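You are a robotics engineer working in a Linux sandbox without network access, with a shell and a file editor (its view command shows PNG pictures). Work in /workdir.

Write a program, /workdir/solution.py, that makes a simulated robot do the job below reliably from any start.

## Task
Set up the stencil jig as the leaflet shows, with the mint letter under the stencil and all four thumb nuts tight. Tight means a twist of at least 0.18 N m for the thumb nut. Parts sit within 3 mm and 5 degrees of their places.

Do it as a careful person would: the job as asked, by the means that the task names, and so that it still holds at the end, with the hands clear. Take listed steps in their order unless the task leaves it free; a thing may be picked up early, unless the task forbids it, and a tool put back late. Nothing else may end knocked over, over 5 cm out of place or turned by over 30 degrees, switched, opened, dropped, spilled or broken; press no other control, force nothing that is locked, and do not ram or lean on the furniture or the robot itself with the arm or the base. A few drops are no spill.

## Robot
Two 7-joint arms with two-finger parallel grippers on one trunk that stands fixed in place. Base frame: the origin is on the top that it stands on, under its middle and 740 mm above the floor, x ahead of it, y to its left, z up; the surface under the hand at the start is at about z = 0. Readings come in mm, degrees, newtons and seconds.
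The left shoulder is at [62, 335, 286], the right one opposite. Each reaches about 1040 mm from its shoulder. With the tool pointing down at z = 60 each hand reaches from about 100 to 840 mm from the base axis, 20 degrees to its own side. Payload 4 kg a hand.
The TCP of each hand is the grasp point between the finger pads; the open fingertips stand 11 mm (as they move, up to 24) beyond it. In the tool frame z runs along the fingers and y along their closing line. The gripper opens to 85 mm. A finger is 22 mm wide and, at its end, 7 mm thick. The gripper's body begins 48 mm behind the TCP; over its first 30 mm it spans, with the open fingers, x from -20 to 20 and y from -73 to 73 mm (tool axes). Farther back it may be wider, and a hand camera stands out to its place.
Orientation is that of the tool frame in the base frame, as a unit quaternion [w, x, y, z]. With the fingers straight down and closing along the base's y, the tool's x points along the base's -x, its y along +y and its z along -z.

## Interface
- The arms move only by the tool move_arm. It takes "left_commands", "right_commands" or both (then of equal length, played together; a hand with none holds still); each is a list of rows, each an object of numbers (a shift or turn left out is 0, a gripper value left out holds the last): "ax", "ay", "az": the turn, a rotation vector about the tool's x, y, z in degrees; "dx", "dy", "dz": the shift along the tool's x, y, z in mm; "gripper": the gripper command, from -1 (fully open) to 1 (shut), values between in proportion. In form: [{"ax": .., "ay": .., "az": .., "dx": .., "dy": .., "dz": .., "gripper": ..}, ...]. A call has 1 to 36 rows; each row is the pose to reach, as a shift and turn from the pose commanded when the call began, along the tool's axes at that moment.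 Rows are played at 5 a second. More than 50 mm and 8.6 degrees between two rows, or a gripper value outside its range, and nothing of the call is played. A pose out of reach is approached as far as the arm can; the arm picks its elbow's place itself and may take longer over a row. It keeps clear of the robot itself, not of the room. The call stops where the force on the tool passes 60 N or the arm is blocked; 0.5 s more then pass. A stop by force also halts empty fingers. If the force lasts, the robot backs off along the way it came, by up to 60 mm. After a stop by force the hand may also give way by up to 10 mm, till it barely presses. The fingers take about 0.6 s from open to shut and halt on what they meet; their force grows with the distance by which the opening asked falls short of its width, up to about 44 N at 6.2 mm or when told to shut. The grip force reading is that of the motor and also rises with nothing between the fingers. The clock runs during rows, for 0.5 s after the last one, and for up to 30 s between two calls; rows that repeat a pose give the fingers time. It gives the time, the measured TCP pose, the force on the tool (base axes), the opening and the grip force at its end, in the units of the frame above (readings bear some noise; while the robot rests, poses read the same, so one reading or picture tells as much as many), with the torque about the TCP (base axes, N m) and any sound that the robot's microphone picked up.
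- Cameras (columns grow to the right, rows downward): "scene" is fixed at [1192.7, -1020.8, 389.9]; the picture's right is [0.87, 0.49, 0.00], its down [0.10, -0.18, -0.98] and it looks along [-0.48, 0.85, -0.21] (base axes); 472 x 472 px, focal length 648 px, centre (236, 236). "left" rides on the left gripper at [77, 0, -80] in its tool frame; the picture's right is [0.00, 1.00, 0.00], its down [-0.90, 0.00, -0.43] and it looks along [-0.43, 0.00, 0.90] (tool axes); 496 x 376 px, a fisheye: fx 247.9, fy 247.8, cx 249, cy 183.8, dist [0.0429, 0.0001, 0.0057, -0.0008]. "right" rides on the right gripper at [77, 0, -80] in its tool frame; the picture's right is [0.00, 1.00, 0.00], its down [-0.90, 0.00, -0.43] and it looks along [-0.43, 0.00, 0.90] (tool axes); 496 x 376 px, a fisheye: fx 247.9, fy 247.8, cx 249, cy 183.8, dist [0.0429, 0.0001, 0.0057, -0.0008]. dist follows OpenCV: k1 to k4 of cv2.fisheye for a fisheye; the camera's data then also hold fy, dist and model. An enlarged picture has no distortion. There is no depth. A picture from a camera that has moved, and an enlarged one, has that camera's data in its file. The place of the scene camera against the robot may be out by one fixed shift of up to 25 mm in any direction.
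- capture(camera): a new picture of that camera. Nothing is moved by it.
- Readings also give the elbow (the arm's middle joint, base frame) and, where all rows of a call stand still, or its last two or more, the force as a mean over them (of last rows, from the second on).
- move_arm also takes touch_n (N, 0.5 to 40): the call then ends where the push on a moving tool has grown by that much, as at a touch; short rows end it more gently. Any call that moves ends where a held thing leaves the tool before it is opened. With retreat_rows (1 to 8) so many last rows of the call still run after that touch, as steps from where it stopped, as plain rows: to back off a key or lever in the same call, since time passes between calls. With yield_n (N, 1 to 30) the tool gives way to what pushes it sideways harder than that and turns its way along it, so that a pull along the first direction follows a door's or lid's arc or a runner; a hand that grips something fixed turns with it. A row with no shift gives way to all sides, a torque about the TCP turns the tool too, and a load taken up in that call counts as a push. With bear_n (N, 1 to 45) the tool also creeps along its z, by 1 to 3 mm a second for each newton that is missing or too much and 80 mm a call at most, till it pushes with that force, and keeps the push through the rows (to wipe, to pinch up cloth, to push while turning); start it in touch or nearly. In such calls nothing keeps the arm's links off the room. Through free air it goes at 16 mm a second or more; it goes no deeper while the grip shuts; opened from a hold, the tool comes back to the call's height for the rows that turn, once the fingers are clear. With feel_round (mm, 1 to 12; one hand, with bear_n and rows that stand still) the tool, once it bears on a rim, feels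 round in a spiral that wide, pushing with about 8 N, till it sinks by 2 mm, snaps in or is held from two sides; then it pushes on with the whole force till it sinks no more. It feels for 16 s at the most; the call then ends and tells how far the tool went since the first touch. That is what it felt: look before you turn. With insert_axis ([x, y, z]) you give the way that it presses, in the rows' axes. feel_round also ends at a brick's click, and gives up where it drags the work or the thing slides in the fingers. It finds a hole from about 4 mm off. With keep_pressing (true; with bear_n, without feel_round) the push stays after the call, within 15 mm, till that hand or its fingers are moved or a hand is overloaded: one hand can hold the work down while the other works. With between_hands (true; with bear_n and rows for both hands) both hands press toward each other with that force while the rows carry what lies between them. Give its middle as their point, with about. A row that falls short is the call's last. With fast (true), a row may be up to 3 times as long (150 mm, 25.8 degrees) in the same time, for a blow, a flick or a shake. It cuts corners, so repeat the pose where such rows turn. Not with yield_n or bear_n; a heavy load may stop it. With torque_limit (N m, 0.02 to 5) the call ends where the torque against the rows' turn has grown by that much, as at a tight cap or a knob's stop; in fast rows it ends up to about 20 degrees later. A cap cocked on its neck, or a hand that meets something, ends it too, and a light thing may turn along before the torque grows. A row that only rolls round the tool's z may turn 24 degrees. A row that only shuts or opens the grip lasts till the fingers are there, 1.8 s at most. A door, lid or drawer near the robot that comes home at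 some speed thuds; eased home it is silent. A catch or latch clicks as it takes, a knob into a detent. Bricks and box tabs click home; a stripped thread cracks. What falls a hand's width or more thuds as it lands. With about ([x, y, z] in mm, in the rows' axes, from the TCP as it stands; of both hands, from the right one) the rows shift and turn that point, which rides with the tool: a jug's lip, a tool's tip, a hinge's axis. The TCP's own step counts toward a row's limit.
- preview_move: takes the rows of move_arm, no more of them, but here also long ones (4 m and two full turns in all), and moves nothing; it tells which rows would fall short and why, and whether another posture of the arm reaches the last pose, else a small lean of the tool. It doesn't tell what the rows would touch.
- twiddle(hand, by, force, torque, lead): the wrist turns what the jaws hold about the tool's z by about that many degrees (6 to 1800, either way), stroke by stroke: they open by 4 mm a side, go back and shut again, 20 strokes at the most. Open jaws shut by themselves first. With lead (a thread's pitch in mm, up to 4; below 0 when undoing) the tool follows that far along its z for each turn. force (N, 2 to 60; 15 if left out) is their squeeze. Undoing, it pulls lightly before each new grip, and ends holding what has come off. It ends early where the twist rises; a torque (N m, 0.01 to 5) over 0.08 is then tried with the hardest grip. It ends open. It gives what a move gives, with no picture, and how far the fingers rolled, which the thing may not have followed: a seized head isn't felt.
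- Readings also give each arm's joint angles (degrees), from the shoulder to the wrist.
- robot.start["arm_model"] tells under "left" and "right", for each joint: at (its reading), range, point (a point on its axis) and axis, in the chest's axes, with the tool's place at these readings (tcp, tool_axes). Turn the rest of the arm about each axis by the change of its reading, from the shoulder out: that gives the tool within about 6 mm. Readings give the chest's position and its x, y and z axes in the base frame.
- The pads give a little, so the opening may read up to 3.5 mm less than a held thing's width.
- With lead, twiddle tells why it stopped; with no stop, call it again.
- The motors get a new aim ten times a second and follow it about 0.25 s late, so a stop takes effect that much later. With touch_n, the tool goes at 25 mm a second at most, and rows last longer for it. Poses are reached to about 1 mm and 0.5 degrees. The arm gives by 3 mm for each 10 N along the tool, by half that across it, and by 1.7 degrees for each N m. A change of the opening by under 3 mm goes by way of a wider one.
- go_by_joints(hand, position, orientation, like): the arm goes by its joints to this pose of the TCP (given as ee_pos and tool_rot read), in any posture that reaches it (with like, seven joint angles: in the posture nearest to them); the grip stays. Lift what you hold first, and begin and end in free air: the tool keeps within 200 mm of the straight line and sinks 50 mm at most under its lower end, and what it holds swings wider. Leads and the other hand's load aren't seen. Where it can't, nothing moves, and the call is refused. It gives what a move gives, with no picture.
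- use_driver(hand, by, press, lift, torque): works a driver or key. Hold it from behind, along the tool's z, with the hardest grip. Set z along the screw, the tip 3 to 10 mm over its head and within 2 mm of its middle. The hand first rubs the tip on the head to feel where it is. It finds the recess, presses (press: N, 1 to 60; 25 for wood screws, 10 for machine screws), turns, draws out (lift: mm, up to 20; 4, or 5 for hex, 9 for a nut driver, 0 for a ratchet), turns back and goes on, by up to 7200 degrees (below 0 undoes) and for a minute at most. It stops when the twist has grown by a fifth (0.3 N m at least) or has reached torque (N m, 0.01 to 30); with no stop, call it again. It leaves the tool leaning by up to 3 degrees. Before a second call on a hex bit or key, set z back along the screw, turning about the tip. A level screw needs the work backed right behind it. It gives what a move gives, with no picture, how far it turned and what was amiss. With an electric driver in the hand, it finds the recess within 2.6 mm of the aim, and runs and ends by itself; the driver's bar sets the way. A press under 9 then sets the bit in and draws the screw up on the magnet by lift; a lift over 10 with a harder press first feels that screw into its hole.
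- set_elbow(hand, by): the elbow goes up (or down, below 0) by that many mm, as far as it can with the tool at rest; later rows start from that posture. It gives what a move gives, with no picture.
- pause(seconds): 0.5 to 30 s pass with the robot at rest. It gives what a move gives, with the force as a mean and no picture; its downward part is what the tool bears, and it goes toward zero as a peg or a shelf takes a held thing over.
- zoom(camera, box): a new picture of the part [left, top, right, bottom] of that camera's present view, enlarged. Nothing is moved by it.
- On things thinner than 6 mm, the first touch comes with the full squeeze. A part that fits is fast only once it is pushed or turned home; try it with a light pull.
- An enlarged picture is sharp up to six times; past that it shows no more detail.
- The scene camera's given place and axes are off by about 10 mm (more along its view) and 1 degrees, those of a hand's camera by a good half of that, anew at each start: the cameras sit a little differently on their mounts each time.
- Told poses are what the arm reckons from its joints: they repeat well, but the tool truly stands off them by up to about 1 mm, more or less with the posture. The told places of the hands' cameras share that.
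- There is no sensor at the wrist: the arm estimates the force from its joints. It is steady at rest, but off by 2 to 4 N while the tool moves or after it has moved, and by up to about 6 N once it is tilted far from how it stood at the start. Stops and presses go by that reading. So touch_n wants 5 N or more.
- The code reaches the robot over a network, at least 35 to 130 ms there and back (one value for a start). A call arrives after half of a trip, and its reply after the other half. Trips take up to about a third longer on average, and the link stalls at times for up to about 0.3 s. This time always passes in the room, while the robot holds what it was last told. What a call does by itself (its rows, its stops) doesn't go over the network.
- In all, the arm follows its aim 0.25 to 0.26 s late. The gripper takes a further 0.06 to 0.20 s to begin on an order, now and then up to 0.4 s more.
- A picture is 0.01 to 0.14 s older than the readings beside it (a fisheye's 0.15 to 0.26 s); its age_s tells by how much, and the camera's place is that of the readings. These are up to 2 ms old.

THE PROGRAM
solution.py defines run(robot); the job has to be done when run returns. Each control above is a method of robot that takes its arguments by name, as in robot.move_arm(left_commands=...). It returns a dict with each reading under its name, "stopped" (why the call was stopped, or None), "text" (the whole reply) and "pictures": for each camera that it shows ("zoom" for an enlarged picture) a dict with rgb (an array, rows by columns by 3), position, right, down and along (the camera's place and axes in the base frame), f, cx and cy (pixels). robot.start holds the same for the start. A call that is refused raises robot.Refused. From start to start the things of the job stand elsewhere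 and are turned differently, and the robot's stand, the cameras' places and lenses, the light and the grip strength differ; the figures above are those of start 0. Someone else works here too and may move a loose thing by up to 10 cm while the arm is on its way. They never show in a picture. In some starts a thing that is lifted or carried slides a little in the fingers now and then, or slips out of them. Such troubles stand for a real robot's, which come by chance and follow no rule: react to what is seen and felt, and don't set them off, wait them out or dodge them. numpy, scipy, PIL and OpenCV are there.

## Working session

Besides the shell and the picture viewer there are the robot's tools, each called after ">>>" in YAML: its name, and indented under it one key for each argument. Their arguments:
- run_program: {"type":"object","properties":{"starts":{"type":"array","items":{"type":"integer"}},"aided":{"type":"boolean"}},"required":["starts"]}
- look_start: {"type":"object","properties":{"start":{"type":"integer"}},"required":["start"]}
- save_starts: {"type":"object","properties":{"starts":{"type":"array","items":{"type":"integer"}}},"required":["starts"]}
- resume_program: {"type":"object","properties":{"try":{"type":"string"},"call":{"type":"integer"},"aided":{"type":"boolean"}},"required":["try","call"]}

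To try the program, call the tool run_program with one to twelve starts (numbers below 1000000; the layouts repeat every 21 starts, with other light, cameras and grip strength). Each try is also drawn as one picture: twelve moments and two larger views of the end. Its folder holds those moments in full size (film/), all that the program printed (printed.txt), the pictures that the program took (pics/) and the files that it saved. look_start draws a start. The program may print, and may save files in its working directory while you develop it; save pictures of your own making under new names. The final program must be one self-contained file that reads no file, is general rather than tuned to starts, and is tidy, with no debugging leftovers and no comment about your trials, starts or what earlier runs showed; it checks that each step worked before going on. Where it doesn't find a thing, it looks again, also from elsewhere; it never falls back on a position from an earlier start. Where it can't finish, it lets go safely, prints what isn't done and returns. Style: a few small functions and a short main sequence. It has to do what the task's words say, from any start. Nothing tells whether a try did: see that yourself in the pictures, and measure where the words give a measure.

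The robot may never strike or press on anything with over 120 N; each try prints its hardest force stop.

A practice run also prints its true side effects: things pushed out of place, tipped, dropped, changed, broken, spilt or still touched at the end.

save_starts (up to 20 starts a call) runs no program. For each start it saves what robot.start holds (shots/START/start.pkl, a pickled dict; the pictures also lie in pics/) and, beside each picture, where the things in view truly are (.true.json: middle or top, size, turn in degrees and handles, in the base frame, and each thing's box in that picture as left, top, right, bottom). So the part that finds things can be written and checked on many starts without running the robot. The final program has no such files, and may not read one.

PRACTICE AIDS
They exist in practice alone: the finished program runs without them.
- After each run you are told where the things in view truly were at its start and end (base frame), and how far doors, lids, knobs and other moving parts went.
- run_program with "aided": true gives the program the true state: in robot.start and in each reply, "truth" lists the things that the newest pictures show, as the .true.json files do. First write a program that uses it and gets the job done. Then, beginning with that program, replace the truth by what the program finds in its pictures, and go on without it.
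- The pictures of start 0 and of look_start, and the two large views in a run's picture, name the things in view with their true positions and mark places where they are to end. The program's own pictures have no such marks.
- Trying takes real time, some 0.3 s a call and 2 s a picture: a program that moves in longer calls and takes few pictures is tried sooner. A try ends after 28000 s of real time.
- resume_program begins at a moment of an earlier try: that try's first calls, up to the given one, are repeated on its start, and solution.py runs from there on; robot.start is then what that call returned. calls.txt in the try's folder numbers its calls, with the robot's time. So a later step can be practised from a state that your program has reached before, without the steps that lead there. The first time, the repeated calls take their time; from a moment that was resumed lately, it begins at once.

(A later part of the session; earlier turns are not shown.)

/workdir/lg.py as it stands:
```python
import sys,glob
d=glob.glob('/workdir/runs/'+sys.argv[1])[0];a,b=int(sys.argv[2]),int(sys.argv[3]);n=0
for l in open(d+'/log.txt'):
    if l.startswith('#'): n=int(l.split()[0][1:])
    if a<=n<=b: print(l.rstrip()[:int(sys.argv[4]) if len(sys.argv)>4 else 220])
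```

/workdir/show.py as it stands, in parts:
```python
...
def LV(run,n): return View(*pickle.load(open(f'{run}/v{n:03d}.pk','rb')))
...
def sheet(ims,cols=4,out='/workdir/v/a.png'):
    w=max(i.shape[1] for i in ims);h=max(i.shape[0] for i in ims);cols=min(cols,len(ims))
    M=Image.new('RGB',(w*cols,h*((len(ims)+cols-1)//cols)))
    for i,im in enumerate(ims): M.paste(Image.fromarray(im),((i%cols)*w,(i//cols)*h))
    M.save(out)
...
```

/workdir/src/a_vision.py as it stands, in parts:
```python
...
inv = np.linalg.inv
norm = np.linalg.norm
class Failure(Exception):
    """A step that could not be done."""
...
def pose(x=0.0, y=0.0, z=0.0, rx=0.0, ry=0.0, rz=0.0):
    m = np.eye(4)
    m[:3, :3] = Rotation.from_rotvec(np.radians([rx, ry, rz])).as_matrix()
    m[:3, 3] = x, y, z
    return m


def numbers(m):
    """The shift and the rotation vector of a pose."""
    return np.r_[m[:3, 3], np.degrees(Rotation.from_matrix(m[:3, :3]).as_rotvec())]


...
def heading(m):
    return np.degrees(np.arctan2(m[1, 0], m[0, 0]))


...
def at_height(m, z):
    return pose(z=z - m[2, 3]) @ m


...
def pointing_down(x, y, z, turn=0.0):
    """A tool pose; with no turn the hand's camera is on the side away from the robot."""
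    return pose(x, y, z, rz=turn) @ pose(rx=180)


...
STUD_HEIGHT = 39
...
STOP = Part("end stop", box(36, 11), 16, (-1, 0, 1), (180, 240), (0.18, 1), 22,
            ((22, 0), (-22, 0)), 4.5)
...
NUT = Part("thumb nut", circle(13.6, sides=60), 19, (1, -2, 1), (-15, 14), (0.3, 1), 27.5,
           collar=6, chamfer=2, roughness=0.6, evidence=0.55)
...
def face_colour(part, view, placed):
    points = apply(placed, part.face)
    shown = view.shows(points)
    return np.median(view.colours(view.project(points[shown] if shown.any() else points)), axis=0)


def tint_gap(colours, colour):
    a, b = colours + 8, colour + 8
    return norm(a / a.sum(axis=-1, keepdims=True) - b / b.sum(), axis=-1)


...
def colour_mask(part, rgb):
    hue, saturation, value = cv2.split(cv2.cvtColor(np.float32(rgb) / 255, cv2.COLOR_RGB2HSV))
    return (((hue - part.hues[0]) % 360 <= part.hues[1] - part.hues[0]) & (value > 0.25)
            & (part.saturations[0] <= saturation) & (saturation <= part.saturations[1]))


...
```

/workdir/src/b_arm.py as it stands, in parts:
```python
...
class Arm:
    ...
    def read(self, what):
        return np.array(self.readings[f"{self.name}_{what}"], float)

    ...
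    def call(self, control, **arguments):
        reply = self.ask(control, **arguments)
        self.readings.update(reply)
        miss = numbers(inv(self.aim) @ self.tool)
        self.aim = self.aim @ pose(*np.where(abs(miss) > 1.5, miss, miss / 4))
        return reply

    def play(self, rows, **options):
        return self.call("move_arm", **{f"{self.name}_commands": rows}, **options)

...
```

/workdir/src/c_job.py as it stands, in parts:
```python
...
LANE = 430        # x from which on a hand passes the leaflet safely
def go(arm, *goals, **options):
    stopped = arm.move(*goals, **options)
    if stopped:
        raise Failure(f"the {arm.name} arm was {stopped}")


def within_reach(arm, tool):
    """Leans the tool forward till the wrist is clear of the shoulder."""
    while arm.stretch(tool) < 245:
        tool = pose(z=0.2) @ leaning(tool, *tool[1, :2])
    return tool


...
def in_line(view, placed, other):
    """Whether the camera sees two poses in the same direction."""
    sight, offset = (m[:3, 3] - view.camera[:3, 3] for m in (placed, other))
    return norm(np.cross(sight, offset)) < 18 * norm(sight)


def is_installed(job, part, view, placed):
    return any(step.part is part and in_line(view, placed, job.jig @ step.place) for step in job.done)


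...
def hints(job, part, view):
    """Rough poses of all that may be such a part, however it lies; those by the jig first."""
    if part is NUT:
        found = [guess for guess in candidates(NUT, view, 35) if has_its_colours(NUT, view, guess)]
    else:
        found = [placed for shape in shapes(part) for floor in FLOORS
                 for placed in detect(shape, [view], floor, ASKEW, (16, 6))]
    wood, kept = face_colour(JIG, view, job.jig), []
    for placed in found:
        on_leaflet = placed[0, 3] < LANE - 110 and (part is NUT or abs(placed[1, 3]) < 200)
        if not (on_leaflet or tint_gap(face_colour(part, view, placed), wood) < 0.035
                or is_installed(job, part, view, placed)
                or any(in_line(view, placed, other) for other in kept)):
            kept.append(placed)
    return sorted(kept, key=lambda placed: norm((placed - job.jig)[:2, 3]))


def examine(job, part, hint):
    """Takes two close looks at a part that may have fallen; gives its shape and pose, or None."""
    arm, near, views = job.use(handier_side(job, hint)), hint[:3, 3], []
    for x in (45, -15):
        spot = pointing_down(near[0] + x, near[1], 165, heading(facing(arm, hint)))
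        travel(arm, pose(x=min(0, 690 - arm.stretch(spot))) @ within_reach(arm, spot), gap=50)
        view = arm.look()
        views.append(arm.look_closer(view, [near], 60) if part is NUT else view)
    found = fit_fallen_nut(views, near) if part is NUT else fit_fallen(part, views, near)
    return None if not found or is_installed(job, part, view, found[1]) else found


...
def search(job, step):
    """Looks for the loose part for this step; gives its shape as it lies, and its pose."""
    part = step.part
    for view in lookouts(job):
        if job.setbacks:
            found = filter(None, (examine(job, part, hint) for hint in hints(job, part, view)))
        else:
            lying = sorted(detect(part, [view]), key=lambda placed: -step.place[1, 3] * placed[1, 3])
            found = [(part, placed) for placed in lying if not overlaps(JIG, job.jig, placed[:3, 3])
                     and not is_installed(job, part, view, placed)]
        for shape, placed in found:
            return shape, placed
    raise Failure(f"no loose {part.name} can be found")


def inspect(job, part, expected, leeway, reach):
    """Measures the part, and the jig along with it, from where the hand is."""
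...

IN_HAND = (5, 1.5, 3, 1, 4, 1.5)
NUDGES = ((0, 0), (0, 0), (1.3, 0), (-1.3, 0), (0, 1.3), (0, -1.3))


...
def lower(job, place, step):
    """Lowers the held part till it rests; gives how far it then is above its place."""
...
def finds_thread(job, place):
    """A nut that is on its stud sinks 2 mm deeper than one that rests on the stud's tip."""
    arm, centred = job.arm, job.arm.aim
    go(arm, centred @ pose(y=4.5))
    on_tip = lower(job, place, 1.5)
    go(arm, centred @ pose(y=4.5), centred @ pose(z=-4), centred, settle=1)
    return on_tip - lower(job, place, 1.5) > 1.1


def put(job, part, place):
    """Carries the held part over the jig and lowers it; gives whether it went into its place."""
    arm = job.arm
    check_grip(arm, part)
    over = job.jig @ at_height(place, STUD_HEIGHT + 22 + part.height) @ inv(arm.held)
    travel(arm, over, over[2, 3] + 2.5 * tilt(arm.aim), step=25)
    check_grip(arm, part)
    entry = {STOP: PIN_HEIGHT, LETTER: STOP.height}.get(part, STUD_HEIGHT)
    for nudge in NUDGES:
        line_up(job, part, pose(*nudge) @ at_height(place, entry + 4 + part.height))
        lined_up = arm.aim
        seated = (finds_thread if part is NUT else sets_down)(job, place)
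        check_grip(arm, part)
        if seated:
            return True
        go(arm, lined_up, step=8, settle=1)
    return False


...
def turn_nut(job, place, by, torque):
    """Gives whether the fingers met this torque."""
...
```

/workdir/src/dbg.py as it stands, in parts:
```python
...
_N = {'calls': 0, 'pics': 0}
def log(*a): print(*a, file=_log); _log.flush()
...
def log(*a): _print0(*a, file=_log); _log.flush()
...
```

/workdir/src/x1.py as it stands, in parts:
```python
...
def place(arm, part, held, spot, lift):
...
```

```bash
cd /workdir; cat src/x5.py; echo ------; cat src/xr.py; echo -----; cat src/x6.py
```

```text
# development only: lets go of each part once on its way, to exercise the recovery
_put0, _dropped, _rng = put, set(), []
def put(job, part, held, place):
    arm = job.arm
    if len(job.done) in _dropped: return _put0(job, part, held, place)
    _dropped.add(len(job.done))
    if not _rng: _rng.append(np.random.default_rng(int(abs(arm.mount[0, 3]) * 1e4)))
    over = job.jig @ at_height(place, STUD_HEIGHT + 22 + part.height) @ inv(held)
    up = at_height(arm.aim, over[2, 3]); f = _rng[0].uniform(0.1, 1)
    ch = numbers(inv(up) @ over); n = int(norm(ch[:3]) / 25) + 1; k = max(1, int(n * f))
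    if part is STOP: go(arm, up); up = pose(x=max(0, LANE - up[0, 3])) @ up; ch = numbers(inv(up) @ over)
    go(arm, up)
    n = max(n, int(norm(ch[3:]) / 8) + 1)
    rows = [dict(zip(("dx", "dy", "dz", "ax", "ay", "az"), (ch * min(i + 1, n) / n).tolist())) for i in range(k + 3)]
    rows[k - 1]['gripper'] = 1 - 2 * (part.width + 4) / 85
    arm.aim = up @ pose(*ch * min(k + 3, n) / n); arm.play(rows); arm.call('pause', seconds=1.5)
    T = arm.robot.capture(camera='scene')['truth']
    key = part.name.split()[-1]
    log('PRINT DROP', part.name, round(f, 2), [(t['centre'], t['yaw'], t['tilt']) for t in T if key in t['name'] and not any(norm(np.array(t['centre']) - (job.jig @ p)[:3, 3] + [0, 0, q.height / 2]) < 4 for q, p in job.done)])
    raise Failure('dropped')
def tighten(job, place):
    turn_nut(job, place, 270, 0.25)
_check0 = check
def check(job, part, place):
    if part is not NUT: _check0(job, part, place)
------
# development only: goes on from a moment of an earlier try
def run(robot):
    import glob
    readings = dict(robot.start)
    arms = [Arm(robot, "right", readings), Arm(robot, "left", readings)]
    key = min(RESUME, key=lambda k: abs(RESUME[k][0] - readings['t'])); _, n, limit = RESUME[key]
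    del STEPS[limit:]
    for l in open(f'/workdir/runs/{key}/log.txt'):
        if l.startswith('#'): who = l.split()[2]
        if 'fit ' in l and 'calibrate' not in l:
            k = int(l.split('[')[1].split(']')[0].split(',')[0])
            arms[who == 'l'].mount = pickle.load(open(f'/workdir/runs/{key}/v{k:03d}.pk', 'rb'))[3]
    arms.sort(key=lambda a: abs(a.tool[1, 3]) > 450 and a.tool[2, 3] > 280)
    job = Job(*arms, STEPS[:n])
    job.jig = find_jig(job.arm)[0]
    first = [1]
    def step(job):
        if first: first.pop(); raise Failure('resumed')
        do_next_step(job)
    while job.to_do() and persist(job, step, job): pass
    persist(job, park, job.arm)
-----
def run(robot):
    readings = dict(robot.start)
    arm = Arm(robot, 'right', readings)
    print(readings['right_joint angles'], readings['right_elbow'])
    for k in range(2):
        try:
            r = arm.call('set_elbow', hand='right', by=300)
            print(r['right_joint angles'], r['right_elbow'], r['stopped'], r['t'])
        except robot.Refused as e: print('refused', e)
    print(arm.move(pointing_down(500, 0, 290)), readings['right_joint angles'], readings['right_elbow'], readings['right_ee_pos'])
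    for k in range(2):
        try:
            r = arm.call('set_elbow', hand='right', by=300)
            print(r['right_joint angles'], r['right_elbow'], r['stopped'], r['t'])
        except robot.Refused as e: print('refused', e)
```

```bash
cd /workdir; python3 - <<'E'
s=open('src/c_job.py').read()
def rep(old,new):
    global s
    assert s.count(old)==1,(s.count(old),old)
    s=s.replace(old,new)
rep('''def is_installed(job, part, view, placed):
    return any(step.part is part and in_line(view, placed, job.jig @ step.place) for step in job.done)
''','''def is_loose(job, part, view, placed):
    """Whether it is neither a drawing on the leaflet nor a part that is already in its place."""
    on_leaflet = placed[0, 3] < LANE - 140 and (part is NUT or abs(placed[1, 3]) < 200)
    return not on_leaflet and not any(in_line(view, placed, job.jig @ step.place)
                                      for step in job.done if step.part is part)
''')
rep('''        on_leaflet = placed[0, 3] < LANE - 110 and (part is NUT or abs(placed[1, 3]) < 200)
        if not (on_leaflet or tint_gap(face_colour(part, view, placed), wood) < 0.035
                or is_installed(job, part, view, placed)
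                or any(in_line(view, placed, other) for other in kept)):
''','''        if (is_loose(job, part, view, placed)
                and tint_gap(face_colour(part, view, placed), wood) > 0.035
                and not any(in_line(view, placed, other) for other in kept)):
''')
rep('''    return None if not found or is_installed(job, part, view, found[1]) else found
''','''    return found if found and is_loose(job, part, view, found[1]) else None
''')
rep('''                     and not is_installed(job, part, view, placed)]
''','''                     and is_loose(job, part, view, placed)]
''')
rep('''IN_HAND = (5, 1.5, 3, 1, 4, 1.5)
''','''IN_HAND = (5, 1.5, 3, 1, 4, 1.5)
NUT_IN_HAND = (5, 1.5, 0, 1, 4, 0)      # how deep it sits is felt better than seen
''')
rep('''    arm = job.arm
    for tolerance in np.arange(0.5, 1.5, 0.13):
        placed = inspect(job, part, arm.tool @ arm.held, IN_HAND, 10)
''','''    arm, leeway = job.arm, NUT_IN_HAND if part is NUT else IN_HAND
    for tolerance in np.arange(0.5, 1.5, 0.13):
        placed = inspect(job, part, arm.tool @ arm.held, leeway, 10)
''')
rep('''    on_tip = lower(job, place, 1.5)
    go(arm, centred @ pose(y=4.5), centred @ pose(z=-4), centred, settle=1)
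    return on_tip - lower(job, place, 1.5) > 1.1
''','''    arm.held = pose(z=lower(job, place, 1.5) - on_tip) @ arm.held
    go(arm, centred @ pose(y=4.5), centred @ pose(z=-4), centred, settle=1)
    return on_tip - lower(job, place, 1.5) > 1.1
''')
rep('''    arm, centred = job.arm, job.arm.aim
''','''    arm, centred = job.arm, job.arm.aim
    on_tip = STUD_HEIGHT + NUT.height - place[2, 3]
''')
rep('''    over = job.jig @ at_height(place, STUD_HEIGHT + 22 + part.height) @ inv(arm.held)
''','''    above = at_height(place, STUD_HEIGHT + 22 + part.height)
    if part is NUT:
        above[0, 3] = 50      # from over a near stud, too little of the jig is in view
    over = job.jig @ above @ inv(arm.held)
''')
open('src/c_job.py','w').write(s)
E
grep -n is_installed src/*.py
cat > src/x5.py <<'E'
# development only: lets go of each part once on its way, to exercise the recovery
_put0, _dropped, _rng = put, set(), []
def put(job, part, place):
    arm = job.arm
    if len(job.done) in _dropped or any(part.tipped): return _put0(job, part, place)
    _dropped.add(len(job.done))
    if not _rng: _rng.append(np.random.default_rng(int(abs(arm.mount[0, 3]) * 1e4)))
    above = at_height(place, STUD_HEIGHT + 22 + part.height)
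    if part is NUT: above[0, 3] = 50
    over = job.jig @ above @ inv(arm.held)
    up = at_height(arm.aim, over[2, 3]); f = _rng[0].uniform(0.0, 1)
    if part is STOP: go(arm, within_reach(arm, up)); up = pointing_down(max(LANE, up[0, 3]), *up[1:3, 3], heading(up))
    ch = numbers(inv(up) @ over); n = max(int(norm(ch[:3]) / 25), int(norm(ch[3:]) / 8)) + 1; k = max(1, int(n * f))
    go(arm, up)
    rows = [dict(zip(("dx", "dy", "dz", "ax", "ay", "az"), (ch * min(i + 1, n) / n).tolist())) for i in range(k + 3)]
    rows[k - 1]['gripper'] = 1 - 2 * (part.width + 4) / 85
    arm.aim = up @ pose(*ch * min(k + 3, n) / n); arm.play(rows); arm.call('pause', seconds=1.5)
    T = arm.robot.capture(camera='scene')['truth']; _N['calls'] += 1
    key = part.name.split()[-1]
    log('PRINT DROP', part.name, round(f, 2), [(t['centre'], t['yaw'], t['tilt']) for t in T if key in t['name'] and not any(norm(np.array(t['centre']) - (job.jig @ s.place)[:3, 3] + [0, 0, s.part.height / 2]) < 6 for s in job.done)])
    raise Failure('dropped')
def tighten(job, place):
    turn_nut(job, place, 450, 0.25)
_check0 = check
def check(job, part, place):
    if part is not NUT: _check0(job, part, place)
E
cat src/a_vision.py src/b_arm.py src/c_job.py src/dbg.py src/x5.py > solution.py; python3 -c "import ast;ast.parse(open('solution.py').read())"
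```

```text
(no output)
```

>>> run_program:
  starts: [0,2,6,9,12,14]
  aided: true

```text
start 0: the program ran to its end; ended at 1350 s after 742 calls; force stops 0; side effects: st nut3 on the floor; picture: runs/025_start0/film.png
truly, at the start (base frame, mm): stencil jig middle [460.0, 70.0, 33.0], turned 90.0 degrees; side rail middle [459.0, 253.0, 9.0], turned 97.0 degrees; end stop middle [575.0, 438.0, 8.0], turned 95.0 degrees; side rail middle [441.0, 327.0, 9.0], turned 87.0 degrees; end stop middle [259.0, 350.0, 8.0], turned 119.0 degrees; small serif letter middle [485.0, -316.0, 9.0], turned 110.0 degrees; stencil frame middle [422.0, -158.0, 7.0], turned 92.0 degrees; thumb nut middle [662.0, -55.0, 10.0], turned 104.0 degrees; thumb nut middle [604.0, -102.0, 10.0], turned 75.0 degrees; thumb nut middle [614.0, 222.0, 10.0], turned 98.0 degrees; thumb nut middle [589.0, 282.0, 10.0], turned 74.0 degrees; leaflet middle [180.0, 0.0, 133.0], turned 96.0 degrees
truly, at the end (base frame, mm): stencil jig middle [460.0, 70.0, 33.0], turned 90.0 degrees; side rail middle [461.0, 8.0, 35.0], turned 90.0 degrees; side rail middle [461.0, 131.0, 35.0], turned 90.0 degrees; end stop middle [532.0, 70.0, 34.0], turned 90.0 degrees; small serif letter middle [460.0, 70.0, 35.0], turned 90.0 degrees; stencil frame middle [460.0, 70.0, 51.0], turned 90.0 degrees; thumb nut middle [540.0, 131.0, 71.0], turned 15.0 degrees; thumb nut middle [540.0, 9.0, 71.0], turned -16.0 degrees; thumb nut middle [380.0, 131.0, 71.0], turned 13.0 degrees; thumb nut middle [992.0, 362.0, -726.0], turned -1.0 degrees
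#42 Setback: dropped.
#55 Setback: the fingers don't get round the end stop.
#72 Setback: the fingers don't get round the end stop.
#86 Setback: the end stop is askew in the fingers.
#129 Setback: dropped.
#167 Setback: dropped.
#211 Setback: dropped.
#248 Setback: dropped.
#286 Setback: dropped.
#323 Setback: dropped.
#367 Setback: dropped.
#407 Setback: dropped.
#421 Setback: the thumb nut is askew in the fingers.
#441 Setback: the grip missed the thumb nut.
#455 Setback: the thumb nut is askew in the fingers.
#456 Setback: the left arm was stopped in row 9 (left hand): the held thing left the tool; the commanded pose is now the measured one.
#525 Setback: no loose thumb nut can be found.
#552 Setback: no loose thumb nut can be found.
#579 Setback: no loose thumb nut can be found.
#606 Setback: no loose thumb nut can be found.
#633 Setback: no loose thumb nut can be found.
#660 Setback: no loose thumb nut can be found.
#687 Setback: no loose thumb nut can be found.
#714 Setback: no loose thumb nut can be found.
#741 Setback: no loose thumb nut can be found.
#742 Not done: thumb nut

start 2: the program ran to its end; ended at 1266 s after 742 calls; force stops 0; side effects: none; picture: runs/025_start2/film.png
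truly, at the start (base frame, mm): stencil jig middle [460.0, -30.0, 33.0], turned 90.0 degrees; side rail middle [482.0, 153.0, 9.0], turned 97.0 degrees; end stop middle [322.0, 334.0, 8.0], turned 69.0 degrees; side rail middle [455.0, 225.0, 9.0], turned 85.0 degrees; end stop middle [410.0, 324.0, 8.0], turned 76.0 degrees; small serif letter middle [508.0, -410.0, 9.0], turned 90.0 degrees; stencil frame middle [462.0, -253.0, 7.0], turned 90.0 degrees; thumb nut middle [601.0, -267.0, 10.0], turned 104.0 degrees; thumb nut middle [603.0, -29.0, 10.0], turned 84.0 degrees; thumb nut middle [641.0, 116.0, 10.0], turned 76.0 degrees; thumb nut middle [625.0, 220.0, 10.0], turned 125.0 degrees; leaflet middle [204.0, -14.0, 133.0], turned 87.0 degrees
truly, at the end (base frame, mm): stencil jig middle [460.0, -30.0, 33.0], turned 90.0 degrees; side rail middle [460.0, -91.0, 35.0], turned 90.0 degrees; side rail middle [460.0, 30.0, 35.0], turned -90.0 degrees; end stop middle [532.0, -31.0, 34.0], turned 90.0 degrees; small serif letter middle [460.0, -31.0, 35.0], turned 90.0 degrees; stencil frame middle [460.0, -30.0, 51.0], turned 90.0 degrees; thumb nut middle [541.0, 30.0, 71.0], turned -45.0 degrees; thumb nut middle [540.0, -92.0, 71.0], turned -7.0 degrees; thumb nut middle [381.0, 31.0, 71.0], turned -14.0 degrees; thumb nut middle [420.0, 105.0, 10.0], turned -126.0 degrees
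#42 Setback: dropped.
#57 Setback: the left arm was stopped in row 12 (left hand): the held thing left the tool; the commanded pose is now the measured one.
#72 Setback: the fingers don't get round the end stop.
#89 Setback: the fingers don't get round the end stop.
#131 Setback: dropped.
#145 Setback: the end stop is askew in the fingers.
#188 Setback: dropped.
#229 Setback: dropped.
#266 Setback: dropped.
#307 Setback: dropped.
#346 Setback: dropped.
#390 Setback: dropped.
#404 Setback: the thumb nut is askew in the fingers.
#452 Setback: dropped.
#473 Setback: the thumb nut is askew in the fingers.
#492 Setback: the fingers don't get round the thumb nut.
#505 Setback: the fingers don't get round the thumb nut.
#526 Setback: the thumb nut is askew in the fingers.
#581 Setback: the fingers don't get round the thumb nut.
#602 Setback: the fingers don't get round the thumb nut.
#623 Setback: the fingers don't get round the thumb nut.
#644 Setback: the fingers don't get round the thumb nut.
#657 Setback: the fingers don't get round the thumb nut.
#678 Setback: the fingers don't get round the thumb nut.
#699 Setback: the fingers don't get round the thumb nut.
#720 Setback: the fingers don't get round the thumb nut.
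#741 Setback: the fingers don't get round the thumb nut.
#742 Not done: thumb nut

start 6: the program ran to its end; ended at 784 s after 427 calls; force stops 0; side effects: none; picture: runs/025_start6/film.png
truly, at the start (base frame, mm): stencil jig middle [460.0, -130.0, 33.0], turned 90.0 degrees; side rail middle [426.0, 40.0, 9.0], turned 101.0 degrees; end stop middle [457.0, 244.0, 8.0], turned 74.0 degrees; side rail middle [443.0, 122.0, 9.0], turned 87.0 degrees; end stop middle [348.0, 239.0, 8.0], turned 103.0 degrees; small serif letter middle [476.0, -543.0, 9.0], turned 79.0 degrees; stencil frame middle [391.0, -352.0, 7.0], turned 93.0 degrees; thumb nut middle [652.0, -351.0, 10.0], turned 90.0 degrees; thumb nut middle [580.0, -336.0, 10.0], turned 73.0 degrees; thumb nut middle [635.0, -25.0, 10.0], turned 111.0 degrees; thumb nut middle [578.0, 99.0, 10.0], turned 112.0 degrees; leaflet middle [206.0, -28.0, 133.0], turned 87.0 degrees
truly, at the end (base frame, mm): stencil jig middle [460.0, -130.0, 33.0], turned 90.0 degrees; side rail middle [460.0, -191.0, 35.0], turned 90.0 degrees; end stop middle [389.0, -130.0, 34.0], turned -90.0 degrees; side rail middle [461.0, -69.0, 35.0], turned 90.0 degrees; end stop middle [533.0, -130.0, 34.0], turned -90.0 degrees; small serif letter middle [460.0, -130.0, 35.0], turned 90.0 degrees; stencil frame middle [461.0, -130.0, 51.0], turned 90.0 degrees; thumb nut middle [541.0, -216.0, 40.0], turned -2.0 degrees; thumb nut middle [580.0, -336.0, 10.0], turned 73.0 degrees; thumb nut middle [635.0, -25.0, 10.0], turned 111.0 degrees; thumb nut middle [578.0, 99.0, 10.0], turned 112.0 degrees
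#42 Setback: dropped.
#55 Setback: the fingers don't get round the end stop.
#93 Setback: dropped.
#131 Setback: dropped.
#174 Setback: dropped.
#212 Setback: dropped.
#225 Setback: the fingers don't get round the side rail.
#242 Setback: the fingers don't get round the side rail.
#280 Setback: dropped.
#323 Setback: dropped.
#336 Setback: the fingers don't get round the thumb nut.
#349 Setback: the fingers don't get round the thumb nut.
#362 Setback: the fingers don't get round the thumb nut.
#375 Setback: the fingers don't get round the thumb nut.
#388 Setback: the fingers don't get round the thumb nut.
#401 Setback: the fingers don't get round the thumb nut.
#414 Setback: the fingers don't get round the thumb nut.
#426 Setback: the fingers don't get round the thumb nut.
#427 Not done: thumb nut, thumb nut, thumb nut, thumb nut

start 9: the program ran to its end; ended at 1097 s after 587 calls; force stops 0; side effects: none; picture: runs/025_start9/film.png
truly, at the start (base frame, mm): stencil jig middle [460.0, 70.0, 33.0], turned 90.0 degrees; side rail middle [471.0, 240.0, 9.0], turned 94.0 degrees; end stop middle [460.0, 411.0, 8.0], turned 114.0 degrees; side rail middle [341.0, 304.0, 9.0], turned 89.0 degrees; end stop middle [263.0, 372.0, 8.0], turned 58.0 degrees; small serif letter middle [434.0, -299.0, 9.0], turned 82.0 degrees; stencil frame middle [445.0, -151.0, 7.0], turned 91.0 degrees; thumb nut middle [588.0, -172.0, 10.0], turned 95.0 degrees; thumb nut middle [619.0, -101.0, 10.0], turned 76.0 degrees; thumb nut middle [660.0, 172.0, 10.0], turned 91.0 degrees; thumb nut middle [624.0, 283.0, 10.0], turned 119.0 degrees; leaflet middle [209.0, -46.0, 133.0], turned 87.0 degrees
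truly, at the end (base frame, mm): stencil jig middle [460.0, 70.0, 33.0], turned 90.0 degrees; side rail middle [460.0, 8.0, 35.0], turned 90.0 degrees; side rail middle [459.0, 131.0, 35.0], turned 90.0 degrees; small serif letter middle [461.0, 70.0, 35.0], turned 90.0 degrees; stencil frame middle [460.0, 70.0, 51.0], turned 90.0 degrees; thumb nut middle [380.0, 9.0, 71.0], turned 4.0 degrees; thumb nut middle [540.0, 131.0, 71.0], turned -76.0 degrees; thumb nut middle [540.0, 9.0, 71.0], turned 1.0 degrees; thumb nut middle [380.0, 131.0, 71.0], turned -47.0 degrees
#42 Setback: dropped.
#80 Setback: dropped.
#118 Setback: dropped.
#156 Setback: dropped.
#170 Setback: the side rail is askew in the fingers.
#212 Setback: dropped.
#257 Setback: dropped.
#285 Setback: the jig is not where it was.
#336 Setback: dropped.
#377 Setback: dropped.
#392 Setback: the fingers don't get round the thumb nut.
#411 Setback: the fingers don't get round the thumb nut.
#452 Setback: dropped.
#468 Setback: the fingers don't get round the thumb nut.
#483 Setback: the fingers don't get round the thumb nut.
#524 Setback: dropped.
#539 Setback: the fingers don't get round the thumb nut.
#558 Setback: the fingers don't get round the thumb nut.

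start 12: the program ran to its end; ended at 1005 s after 539 calls; force stops 0; side effects: none; picture: runs/025_start12/film.png
truly, at the start (base frame, mm): stencil jig middle [460.0, -30.0, 33.0], turned 90.0 degrees; side rail middle [446.0, 136.0, 9.0], turned 94.0 degrees; end stop middle [529.0, 293.0, 8.0], turned 52.0 degrees; side rail middle [459.0, 222.0, 9.0], turned 88.0 degrees; end stop middle [353.0, 307.0, 8.0], turned 82.0 degrees; small serif letter middle [412.0, -423.0, 9.0], turned 73.0 degrees; stencil frame middle [474.0, -256.0, 7.0], turned 89.0 degrees; thumb nut middle [632.0, -250.0, 10.0], turned 78.0 degrees; thumb nut middle [621.0, -64.0, 10.0], turned 80.0 degrees; thumb nut middle [654.0, 51.0, 10.0], turned 117.0 degrees; thumb nut middle [624.0, 143.0, 10.0], turned 61.0 degrees; leaflet middle [222.0, 26.0, 133.0], turned 92.0 degrees
truly, at the end (base frame, mm): stencil jig middle [460.0, -30.0, 33.0], turned 90.0 degrees; side rail middle [461.0, -91.0, 35.0], turned 90.0 degrees; side rail middle [461.0, 31.0, 35.0], turned 90.0 degrees; small serif letter middle [461.0, -30.0, 35.0], turned 90.0 degrees; stencil frame middle [461.0, -30.0, 51.0], turned 90.0 degrees; thumb nut middle [540.0, 31.0, 71.0], turned 32.0 degrees; thumb nut middle [541.0, -91.0, 71.0], turned -14.0 degrees; thumb nut middle [380.0, 31.0, 71.0], turned 28.0 degrees; thumb nut middle [381.0, -91.0, 71.0], turned -175.0 degrees
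#42 Setback: dropped.
#56 Setback: the end stop is askew in the fingers.
#99 Setback: dropped.
#137 Setback: dropped.
#175 Setback: dropped.
#215 Setback: dropped.
#253 Setback: dropped.
#293 Setback: dropped.
#337 Setback: dropped.
#380 Setback: dropped.
#393 Setback: the fingers don't get round the thumb nut.
#410 Setback: the fingers don't get round the thumb nut.
#424 Setback: the thumb nut is askew in the fingers.
#474 Setback: dropped.
#488 Setback: the fingers don't get round the thumb nut.
#502 Setback: the thumb nut is askew in the fingers.

start 14: the program ran to its end; ended at 879 s after 521 calls; force stops 0; side effects: none; picture: runs/025_start14/film.png
truly, at the start (base frame, mm): stencil jig middle [460.0, -30.0, 33.0], turned 90.0 degrees; side rail middle [464.0, 148.0, 9.0], turned 99.0 degrees; end stop middle [430.0, 348.0, 8.0], turned 93.0 degrees; side rail middle [413.0, 225.0, 9.0], turned 83.0 degrees; end stop middle [379.0, 332.0, 8.0], turned 96.0 degrees; small serif letter middle [466.0, -408.0, 9.0], turned 90.0 degrees; stencil frame middle [444.0, -250.0, 7.0], turned 89.0 degrees; thumb nut middle [601.0, -281.0, 10.0], turned 94.0 degrees; thumb nut middle [621.0, -126.0, 10.0], turned 81.0 degrees; thumb nut middle [619.0, 76.0, 10.0], turned 95.0 degrees; thumb nut middle [561.0, 228.0, 10.0], turned 67.0 degrees; leaflet middle [191.0, 58.0, 133.0], turned 88.0 degrees
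truly, at the end (base frame, mm): stencil jig middle [460.0, -30.0, 33.0], turned 90.0 degrees; side rail middle [461.0, -91.0, 35.0], turned 90.0 degrees; end stop middle [533.0, -30.0, 34.0], turned 90.0 degrees; side rail middle [460.0, 31.0, 35.0], turned 90.0 degrees; small serif letter middle [460.0, -30.0, 35.0], turned 90.0 degrees; stencil frame middle [460.0, -30.0, 51.0], turned 90.0 degrees; thumb nut middle [593.0, -262.0, 10.0], turned 100.0 degrees; thumb nut middle [540.0, -91.0, 71.0], turned -14.0 degrees; thumb nut middle [380.0, 31.0, 71.0], turned 14.0 degrees; thumb nut middle [520.0, 65.0, 36.0], turned 86.0 degrees
#42 Setback: dropped.
#80 Setback: dropped.
#118 Setback: dropped.
#156 Setback: dropped.
#189 Setback: the side rail is no longer where it was.
#211 Setback: dropped.
#256 Setback: dropped.
#271 Setback: the right arm was stopped in row 7 (right hand): the held thing left the tool; the commanded pose is now the measured one.
#316 Setback: dropped.
#360 Setback: dropped.
#400 Setback: dropped.
#415 Setback: the fingers don't get round the thumb nut.
#430 Setback: the fingers don't get round the thumb nut.
#445 Setback: the fingers don't get round the thumb nut.
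#460 Setback: the fingers don't get round the thumb nut.
#475 Setback: the fingers don't get round the thumb nut.
#490 Setback: the fingers don't get round the thumb nut.
#505 Setback: the fingers don't get round the thumb nut.
#520 Setback: the fingers don't get round the thumb nut.
#521 Not done: thumb nut, thumb nut
```

```bash
cd /workdir; for s in 6 14 2 0; do echo "== $s"; grep -n "PRINT DROP thumb\|EXAMINE thumb\|Setback" runs/025_start$s/log.txt | awk '/DROP thumb/{f=1} f' | cut -c1-190 | head -48; done
```

```text
== 6
419:PRINT DROP thumb nut 0.88 [([541.0, -216.0, 40.0], -2.0, 90), ([580.0, -336.0, 10.0], 73.0, 0), ([635.0, -25.0, 10.0], 111.0, 0), ([578.0, 99.0, 10.0], 112.0, 0)]
420:PRINT Setback: dropped.
427:PRINT EXAMINE thumb nut [542 -217 35] -> ('[0 89.4]', '[540.6 -212.05 43.44 0 0 88.09]')
431:PRINT Setback: the fingers don't get round the thumb nut.
438:PRINT EXAMINE thumb nut [542 -217 35] -> ('[0 88.85]', '[540.61 -212.02 43.14 0 0 88.73]')
442:PRINT Setback: the fingers don't get round the thumb nut.
449:PRINT EXAMINE thumb nut [542 -217 35] -> ('[0 88.77]', '[540.67 -211.86 43.3 0 0 87.61]')
453:PRINT Setback: the fingers don't get round the thumb nut.
460:PRINT EXAMINE thumb nut [542 -218 35] -> ('[0 89.08]', '[540.54 -211.92 43.09 0 0 87.44]')
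464:PRINT Setback: the fingers don't get round the thumb nut.
471:PRINT EXAMINE thumb nut [542 -217 35] -> ('[0 89.74]', '[540.62 -212.12 43.23 0 0 88.32]')
475:PRINT Setback: the fingers don't get round the thumb nut.
482:PRINT EXAMINE thumb nut [542 -217 35] -> ('[0 89.51]', '[540.7 -211.97 43.52 0 0 87.96]')
486:PRINT Setback: the fingers don't get round the thumb nut.
493:PRINT EXAMINE thumb nut [542 -217 35] -> ('[0 89.31]', '[540.62 -212.16 43.5 0 0 88.53]')
497:PRINT Setback: the fingers don't get round the thumb nut.
504:PRINT EXAMINE thumb nut [542 -217 35] -> ('[0 84.39]', '[540.02 -211.9 41.21 0 0 86.34]')
507:PRINT Setback: the fingers don't get round the thumb nut.
== 14
397:PRINT DROP thumb nut 0.07 [([593.0, -262.0, 10.0], 100.0, 0), ([621.0, -126.0, 10.0], 81.0, 0), ([619.0, 76.0, 10.0], 95.0, 0), ([561.0, 228.0, 10.0], 67.0, 0)]
398:PRINT Setback: dropped.
405:PRINT EXAMINE thumb nut [620 -124 35] -> ('[0 0]', '[622.17 -126.82 21.76 0 0 0]')
440:PRINT DROP thumb nut 0.1 [([593.0, -262.0, 10.0], 100.0, 0), ([619.0, 76.0, 10.0], 95.0, 0), ([544.0, 168.0, 10.0], 73.0, 0)]
441:PRINT Setback: dropped.
448:PRINT EXAMINE thumb nut [616 72 35] -> ('[0 0]', '[618.12 75.54 19.06 0 0 0]')
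479:PRINT DROP thumb nut 0.89 [([593.0, -262.0, 10.0], 100.0, 0), ([520.0, 65.0, 36.0], 86.0, 0)]
480:PRINT Setback: dropped.
487:PRINT EXAMINE thumb nut [518 67 35] -> ('[0 0]', '[518.55 65.67 43.76 0 0 0]')
493:PRINT Setback: the fingers don't get round the thumb nut.
500:PRINT EXAMINE thumb nut [518 67 35] -> ('[0 0]', '[518.31 65.62 43.13 0 0 0]')
506:PRINT Setback: the fingers don't get round the thumb nut.
513:PRINT EXAMINE thumb nut [518 68 35] -> ('[0 0]', '[518.27 65.61 43.02 0 0 0]')
519:PRINT Setback: the fingers don't get round the thumb nut.
526:PRINT EXAMINE thumb nut [518 68 35] -> ('[0 0]', '[518.73 65.43 43.76 0 0 0]')
532:PRINT Setback: the fingers don't get round the thumb nut.
539:PRINT EXAMINE thumb nut [518 68 35] -> ('[0 0]', '[518.57 65.81 43.44 0 0 0]')
545:PRINT Setback: the fingers don't get round the thumb nut.
552:PRINT EXAMINE thumb nut [518 67 35] -> ('[0 0]', '[518.39 65.69 44.06 0 0 0]')
558:PRINT Setback: the fingers don't get round the thumb nut.
565:PRINT EXAMINE thumb nut [518 67 35] -> ('[0 0]', '[518.07 65.46 43.19 0 0 0]')
571:PRINT Setback: the fingers don't get round the thumb nut.
578:PRINT EXAMINE thumb nut [518 67 35] -> ('[0 0]', '[518.28 65.51 42.81 0 0 0]')
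584:PRINT Setback: the fingers don't get round the thumb nut.
== 2
444:PRINT DROP thumb nut 0.1 [([590.0, -281.0, 10.0], -104.0, 180), ([603.0, -29.0, 10.0], 84.0, 0), ([641.0, 116.0, 10.0], 76.0, 0), ([625.0, 220.0, 10.0], 125.0, 0)]
445:PRINT Setback: dropped.
452:PRINT EXAMINE thumb nut [602 -28 35] -> ('[0 0]', '[602.74 -27.61 20.92 0 0 0]')
487:PRINT DROP thumb nut 0.66 [([590.0, -281.0, 10.0], -104.0, 180), ([641.0, 116.0, 10.0], 76.0, 0), ([561.0, 143.0, 14.0], -160.0, 90)]
488:PRINT Setback: dropped.
495:PRINT EXAMINE thumb nut [560 137 35] -> ('[0 -91.96]', '[562.21 145.33 24.83 0 0 -69.43]')
500:PRINT Setback: the thumb nut is askew in the fingers.
512:PRINT EXAMINE thumb nut [636 109 35] -> ('[0 0]', '[641.65 115.57 22.6 0 0 0]')
546:PRINT DROP thumb nut 0.63 []
547:PRINT Setback: dropped.
554:PRINT EXAMINE thumb nut [430 98 35] -> None
558:PRINT EXAMINE thumb nut [590 -262 35] -> ('[0 180]', '[589.42 -279.26 23.38 0 0 0]')
563:PRINT Setback: the thumb nut is askew in the fingers.
576:PRINT EXAMINE thumb nut [430 97 35] -> ('[0 180]', '[425.21 104.1 29.89 0 0 0]')
580:PRINT Setback: the fingers don't get round the thumb nut.
587:PRINT EXAMINE thumb nut [430 99 35] -> ('[0 180]', '[423.89 104.33 27.82 0 0 0]')
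591:PRINT Setback: the fingers don't get round the thumb nut.
598:PRINT EXAMINE thumb nut [430 98 35] -> None
602:PRINT EXAMINE thumb nut [492 -272 35] -> ('[0 82.99]', '[486.51 -285.78 20.05 0 0 48.99]')
607:PRINT Setback: the thumb nut is askew in the fingers.
620:PRINT EXAMINE thumb nut [430 97 35] -> None
624:PRINT EXAMINE thumb nut [486 -275 35] -> ('[0 0]', '[481.37 -287.72 21.12 0 0 0]')
658:PRINT Setback: the fingers don't get round the thumb nut.
665:PRINT EXAMINE thumb nut [430 98 35] -> None
669:PRINT EXAMINE thumb nut [430 117 35] -> ('[0 180]', '[422.67 104.86 26 0 0 0]')
673:PRINT Setback: the fingers don't get round the thumb nut.
680:PRINT EXAMINE thumb nut [430 100 35] -> None
684:PRINT EXAMINE thumb nut [430 117 35] -> ('[0 180]', '[423.97 104.76 27.99 0 0 0]')
688:PRINT Setback: the fingers don't get round the thumb nut.
695:PRINT EXAMINE thumb nut [430 99 35] -> None
699:PRINT EXAMINE thumb nut [430 116 35] -> ('[0 180]', '[423.05 104.99 27.1 0 0 0]')
703:PRINT Setback: the fingers don't get round the thumb nut.
710:PRINT EXAMINE thumb nut [430 98 35] -> ('[0 180]', '[425.02 104.17 29.86 0 0 0]')
714:PRINT Setback: the fingers don't get round the thumb nut.
721:PRINT EXAMINE thumb nut [430 99 35] -> None
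725:PRINT EXAMINE thumb nut [430 117 35] -> ('[0 180]', '[423.37 105.03 26.85 0 0 0]')
729:PRINT Setback: the fingers don't get round the thumb nut.
736:PRINT EXAMINE thumb nut [430 99 35] -> None
740:PRINT EXAMINE thumb nut [430 116 35] -> ('[0 180]', '[423.34 104.7 26.94 0 0 0]')
744:PRINT Setback: the fingers don't get round the thumb nut.
751:PRINT EXAMINE thumb nut [430 100 35] -> None
755:PRINT EXAMINE thumb nut [430 116 35] -> ('[0 180]', '[422.8 104.79 26.25 0 0 0]')
759:PRINT Setback: the fingers don't get round the thumb nut.
766:PRINT EXAMINE thumb nut [430 99 35] -> None
770:PRINT EXAMINE thumb nut [430 116 35] -> ('[0 180]', '[423.51 104.86 27.24 0 0 0]')
774:PRINT Setback: the fingers don't get round the thumb nut.
== 0
410:PRINT DROP thumb nut 0.47 [([662.0, -55.0, 10.0], 104.0, 0), ([582.0, -66.0, 10.0], 67.0, 0), ([614.0, 222.0, 10.0], 98.0, 0), ([615.0, 286.0, 10.0], 80.0, 0)]
411:PRINT Setback: dropped.
418:PRINT EXAMINE thumb nut [582 -59 35] -> ('[0 0]', '[582.59 -66.37 20.75 0 0 0]')
453:PRINT DROP thumb nut 0.08 [([662.0, -55.0, 10.0], 104.0, 0), ([614.0, 222.0, 10.0], 98.0, 0), ([638.0, 331.0, 10.0], -130.0, 180)]
454:PRINT Setback: dropped.
461:PRINT EXAMINE thumb nut [612 214 35] -> ('[0 0]', '[614.63 221.76 20.42 0 0 0]')
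492:PRINT DROP thumb nut 0.01 [([662.0, -55.0, 10.0], 104.0, 0), ([599.0, 128.0, 10.0], -86.0, 180)]
493:PRINT Setback: dropped.
500:PRINT EXAMINE thumb nut [598 128 35] -> ('[0 180]', '[599.95 128.24 23.26 0 0 0]')
505:PRINT Setback: the thumb nut is askew in the fingers.
517:PRINT EXAMINE thumb nut [538 230 35] -> ('[0 180]', '[535.65 238.05 23.22 0 0 0]')
523:PRINT Setback: the grip missed the thumb nut.
530:PRINT EXAMINE thumb nut [536 232 35] -> ('[0 180]', '[533.18 239.42 23.04 0 0 0]')
535:PRINT Setback: the thumb nut is askew in the fingers.
537:PRINT Setback: the left arm was stopped in row 9 (left hand): the held thing left the tool; the commanded pose is now the measured one.
547:PRINT EXAMINE thumb nut [658 -45 35] -> ('[0 0]', '[662.85 -54.93 22.16 0 0 0]')
605:PRINT Setback: no loose thumb nut can be found.
625:PRINT Setback: no loose thumb nut can be found.
645:PRINT Setback: no loose thumb nut can be found.
665:PRINT Setback: no loose thumb nut can be found.
685:PRINT Setback: no loose thumb nut can be found.
705:PRINT Setback: no loose thumb nut can be found.
725:PRINT Setback: no loose thumb nut can be found.
745:PRINT Setback: no loose thumb nut can be found.
765:PRINT Setback: no loose thumb nut can be found.
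```

```bash
cd /workdir; export OMP_NUM_THREADS=1 OPENBLAS_NUM_THREADS=1; python3 lg.py 025_start0 416 458 200 | grep -v "fit jig\|detect\|lookouts\|find_jig"; sed -n '659,673p' runs/025_start2/log.txt | cut -c1-200
```

```text
#418 t802.3 l travel<reach_round [641 127.4 127.1 0.2 19.8 -0] F [1.4 -1.1 -0.3] T [0.18 0.35 -0.01] gap 39.1 0.0
#419 t806.0 l reach_round<pick [615.4 127.7 56.5 0.2 19.8 -0] F [1.5 -0.6 -1.5] T [0.13 0.34 0.09] gap 39.1 0.1 {'touch_n': 10}
#420 t807.8 l reach_round<pick [607 127.9 32.3 0 20.3 -0.1] F [1.5 0.6 -0.6] T [-0.19 0.36 0.11] gap 39.1 0.0 {'touch_n': 10}
#421 t808.9 l set_gap<pick [607.9 128.1 34.5 0 19.9 -0.2] F [2.6 -0.5 1.1] T [-0.1 0.38 -0.07] gap 26.7 43.8
PRINT Setback: the thumb nut is askew in the fingers.
#422 t813.5 l travel<put_back [479.7 330.5 93.8 -0.2 0.1 -50.1] F [3.5 -0.6 -0.8] T [0.02 0.64 0.2] gap 26.7 43.6
#423 t816.0 l put_back<persist [467.5 345.5 73 -64.9 -37.5 -73.9] F [2.1 2.5 -0.7] T [-0.01 0.12 -0.13] gap 0.0 31.6
#424 t816.8 l put_back<persist [467.5 345.3 73 -64.8 -37.3 -73.9] F [1 2.4 -1.8] T [-0.09 0.03 -0.01] gap 0.0 31.8 {'touch_n': 8} ['stopped in row 1 (left hand): the held thing left the tool; the comm
#425 t817.9 l set_gap<put_back [467.5 345.3 72.9 -64.8 -37.3 -73.9] F [1.3 2.4 -1.4] T [-0.06 0.07 -0.03] gap 9.9 0.1
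#426 t819.3 l put_back<persist [448.8 366.8 83.8 -64.8 -37.3 -73.9] F [-0.2 0.9 -1.2] T [0.05 -0.12 0.03] gap 9.9 0.1
#431 t828.9 l travel<examine [582.6 230.6 165.2 -0.2 0 -0.1] F [1.6 0.1 -1] T [0 0.32 0] gap 49.9 0.2
#434 t830.6 l travel<examine [522.9 230 164.8 -0.2 0 -0.1] F [1.1 0.3 0.5] T [-0.01 0.19 0.02] gap 49.9 0.1
PRINT EXAMINE thumb nut [538 230 35] -> ('[0 180]', '[535.65 238.05 23.22 0 0 0]')
#437 t832.9 l travel<reach_round [577.1 238.6 127.4 0.1 20 0.1] F [1.7 0.3 -0.6] T [-0.12 0.38 0.16] gap 40.0 0.1
#438 t836.7 l reach_round<pick [551.1 238.7 56.5 0.1 20 0.1] F [2.4 -0.6 -1.9] T [0.1 0.46 0.02] gap 40.0 0.1 {'touch_n': 10}
#439 t838.4 l reach_round<pick [542.6 238.5 33.1 0.1 20 0.1] F [0.4 -0.3 -0.7] T [0.1 0.17 0.26] gap 40.0 0.0 {'touch_n': 10}
#440 t839.8 l set_gap<pick [547 240.1 41.2 0.1 19.3 0.2] F [3.7 0.9 12.3] T [0.21 0.35 -0.13] gap 0.0 34.0
#441 t841.4 l set_gap<pick [546.9 239.9 41.2 0.1 19.5 0.2] F [1.3 -1.2 -0.6] T [0.14 0.42 -0.06] gap 40.0 0.0
PRINT Setback: the grip missed the thumb nut.
#446 t849.3 l travel<examine [580.3 232.7 165 -0.1 0.1 -0.1] F [3.1 -0.8 -0.3] T [0.07 0.44 0.02] gap 49.9 0.1
#449 t851.0 l travel<examine [520.5 231.8 165.1 -0.1 0.1 -0.1] F [3.4 -0.5 -0.8] T [0.3 0.54 0] gap 49.9 0.0
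PRINT EXAMINE thumb nut [536 232 35] -> ('[0 180]', '[533.18 239.42 23.04 0 0 0]')
#452 t853.5 l travel<reach_round [573.8 239.2 126.7 0.1 20.1 -0] F [3.3 -1.1 -2.2] T [0.02 0.56 0] gap 40.0 0.1
#453 t857.3 l reach_round<pick [548.2 239.3 55.9 0.1 20.2 -0] F [1.7 -1.2 -2.7] T [0.13 0.45 0.07] gap 40.0 0.0 {'touch_n': 10}
#454 t859.0 l reach_round<pick [540.2 239.9 32.5 0.1 20.1 -0] F [1.6 -1.1 0.2] T [0.16 0.35 0.1] gap 40.0 0.1 {'touch_n': 10}
#455 t860.0 l set_gap<pick [540.2 239.9 32.4 0.1 20.1 -0] F [2.2 -1 0.2] T [0.16 0.39 0.07] gap 28.1 43.6
PRINT Setback: the thumb nut is askew in the fingers.
#456 t862.2 l travel<put_back [532.7 250.4 159.6 0.2 0.1 -5.4] F [0.8 0.8 -1.1] T [-0.21 0.14 0.02] gap 0.0 35.5  ['stopped in row 9 (left hand): the held thing left the tool; the commanded pose is no
PRINT Setback: the left arm was stopped in row 9 (left hand): the held thing left the tool; the commanded pose is now the measured one.
#457 t863.3 l set_gap<put_back [532.7 249.7 159.4 0.2 0.2 -5.4] F [0.3 1.2 -0.8] T [-0.23 0.14 0.02] gap 9.9 0.1  ['heard: thud, thud']
#458 t864.7 l put_back<persist [532.3 249.9 189.8 0.2 0.1 -5.4] F [1.4 1.5 -0.9] T [-0.18 0.24 -0.15] gap 9.9 0.1
#582 t1086.2 l travel<find_jig [499.7 0.5 289.8 0.1 0 0.1] F [0.2 2.9 -0.5] T [-0.58 0.19 0.07] gap 39.7 0.1  
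    detect jig [583] (0,) ['[460.88 -30.51 26.48 0.2 0.23 0.08]']
#584 t1087.9 l travel<lookouts [500 -0.2 289.6 0.1 0 0.1] F [-0.5 4 -1.9] T [-0.73 0.18 0.15] gap 39.7 0.0  
    fit jig follow_jig<lookouts [585] [460.85 -30.38 26 0 0 0.06] d [-0.03 0.12 0 0 0 -0.02] 1.0
#586 t1090.5 l travel<examine [474.4 98.3 164.7 0.1 0 0.1] F [1.4 2.8 -0.8] T [-0.33 0.28 0.31] gap 49.6 0.0  
#589 t1092.2 l travel<examine [414.6 99.1 164.9 0.1 0 0.1] F [0.3 4.4 -0.9] T [-0.62 0.35 0.15] gap 49.6 0.0  
PRINT EXAMINE thumb nut [430 98 35] -> None
#592 t1095.2 l travel<lookouts [479.8 270 289.8 -0 -0.2 -0] F [-0.5 3.6 0.2] T [-0.39 0.01 0.23] gap 49.6 0.0  
#594 t1097.5 l travel<examine [474.2 116.2 164.7 -0 -0.1 -0] F [-1.2 3.8 1.3] T [-0.49 -0.12 0.18] gap 49.6 0.1  
#597 t1099.2 l travel<examine [414.7 116.6 165.3 -0 -0.2 -0] F [-0.3 2 -0.1] T [-0.29 0.19 0.12] gap 49.6 0.0  
PRINT EXAMINE thumb nut [430 117 35] -> ('[0 180]', '[422.67 104.86 26 0 0 0]')
#600 t1101.4 l travel<reach_round [463.6 105.4 129.4 -0.3 20.1 -0.1] F [-0.6 4.9 2.4] T [-0.88 0.02 0.48] gap 33.6 0.1  
#601 t1105.1 l reach_round<pick [438.1 105.2 58.9 0 20.3 -0.1] F [-0.7 4.3 2] T [-0.66 0.02 0.4] gap 33.6 0.1 {'touch_n': 10} 
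#602 t1106.6 l reach_round<pick [435.2 104.2 51.2 -0.4 20 0.1] F [-1.4 4.4 -1.3] T [-0.69 0.1 0.32] gap 33.9 0.1 {'touch_n': 10} ['stopped in row 1 (left hand): TOUCH']
PRINT Setback: the fingers don't get round the thumb nut.
```

```bash
cd /workdir; export OMP_NUM_THREADS=1 OPENBLAS_NUM_THREADS=1; cat > sil.py <<'E'
import sys
from show import *
ims=[]
for a in sys.argv[1:]:
    r,ns=a.split(':');run=glob.glob('/workdir/runs/'+r)[0]
    for n in map(int,ns.split(',')):
        v=LV(run,n);im=v.rgb.astype(np.uint8).copy()
        mask = np.uint8(colour_mask(NUT, cv2.GaussianBlur(v.rgb, (0, 0), 1.5)))
        mask = cv2.dilate(cv2.erode(mask, np.ones((7, 7))), np.ones((5, 5)))
        cv2.drawContours(im,cv2.findContours(mask,cv2.RETR_LIST,cv2.CHAIN_APPROX_NONE)[0],-1,(0,255,0),1)
        cv2.putText(im,f'{r[-7:]} {n}',(4,20),0,.7,(255,255,0),2);ims.append(cv2.resize(im,(330,330),interpolation=cv2.INTER_AREA))
sheet(ims)
E
grep -n "travel<examine" runs/025_start6/log.txt | tail -2 | cut -c1-40; grep -n "travel<examine" runs/025_start14/log.txt | tail -2 | cut -c1-40; python3 sil.py 025_start2:588,591,596,599 025_start0:433,436 025_start6:420,423
```

```text
502:#419 t770.4 r travel<examine [587.3 
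503:#422 t772.3 r travel<examine [527.2 
576:#510 t865.8 l travel<examine [564.3 
577:#513 t867.5 l travel<examine [503.5 
```

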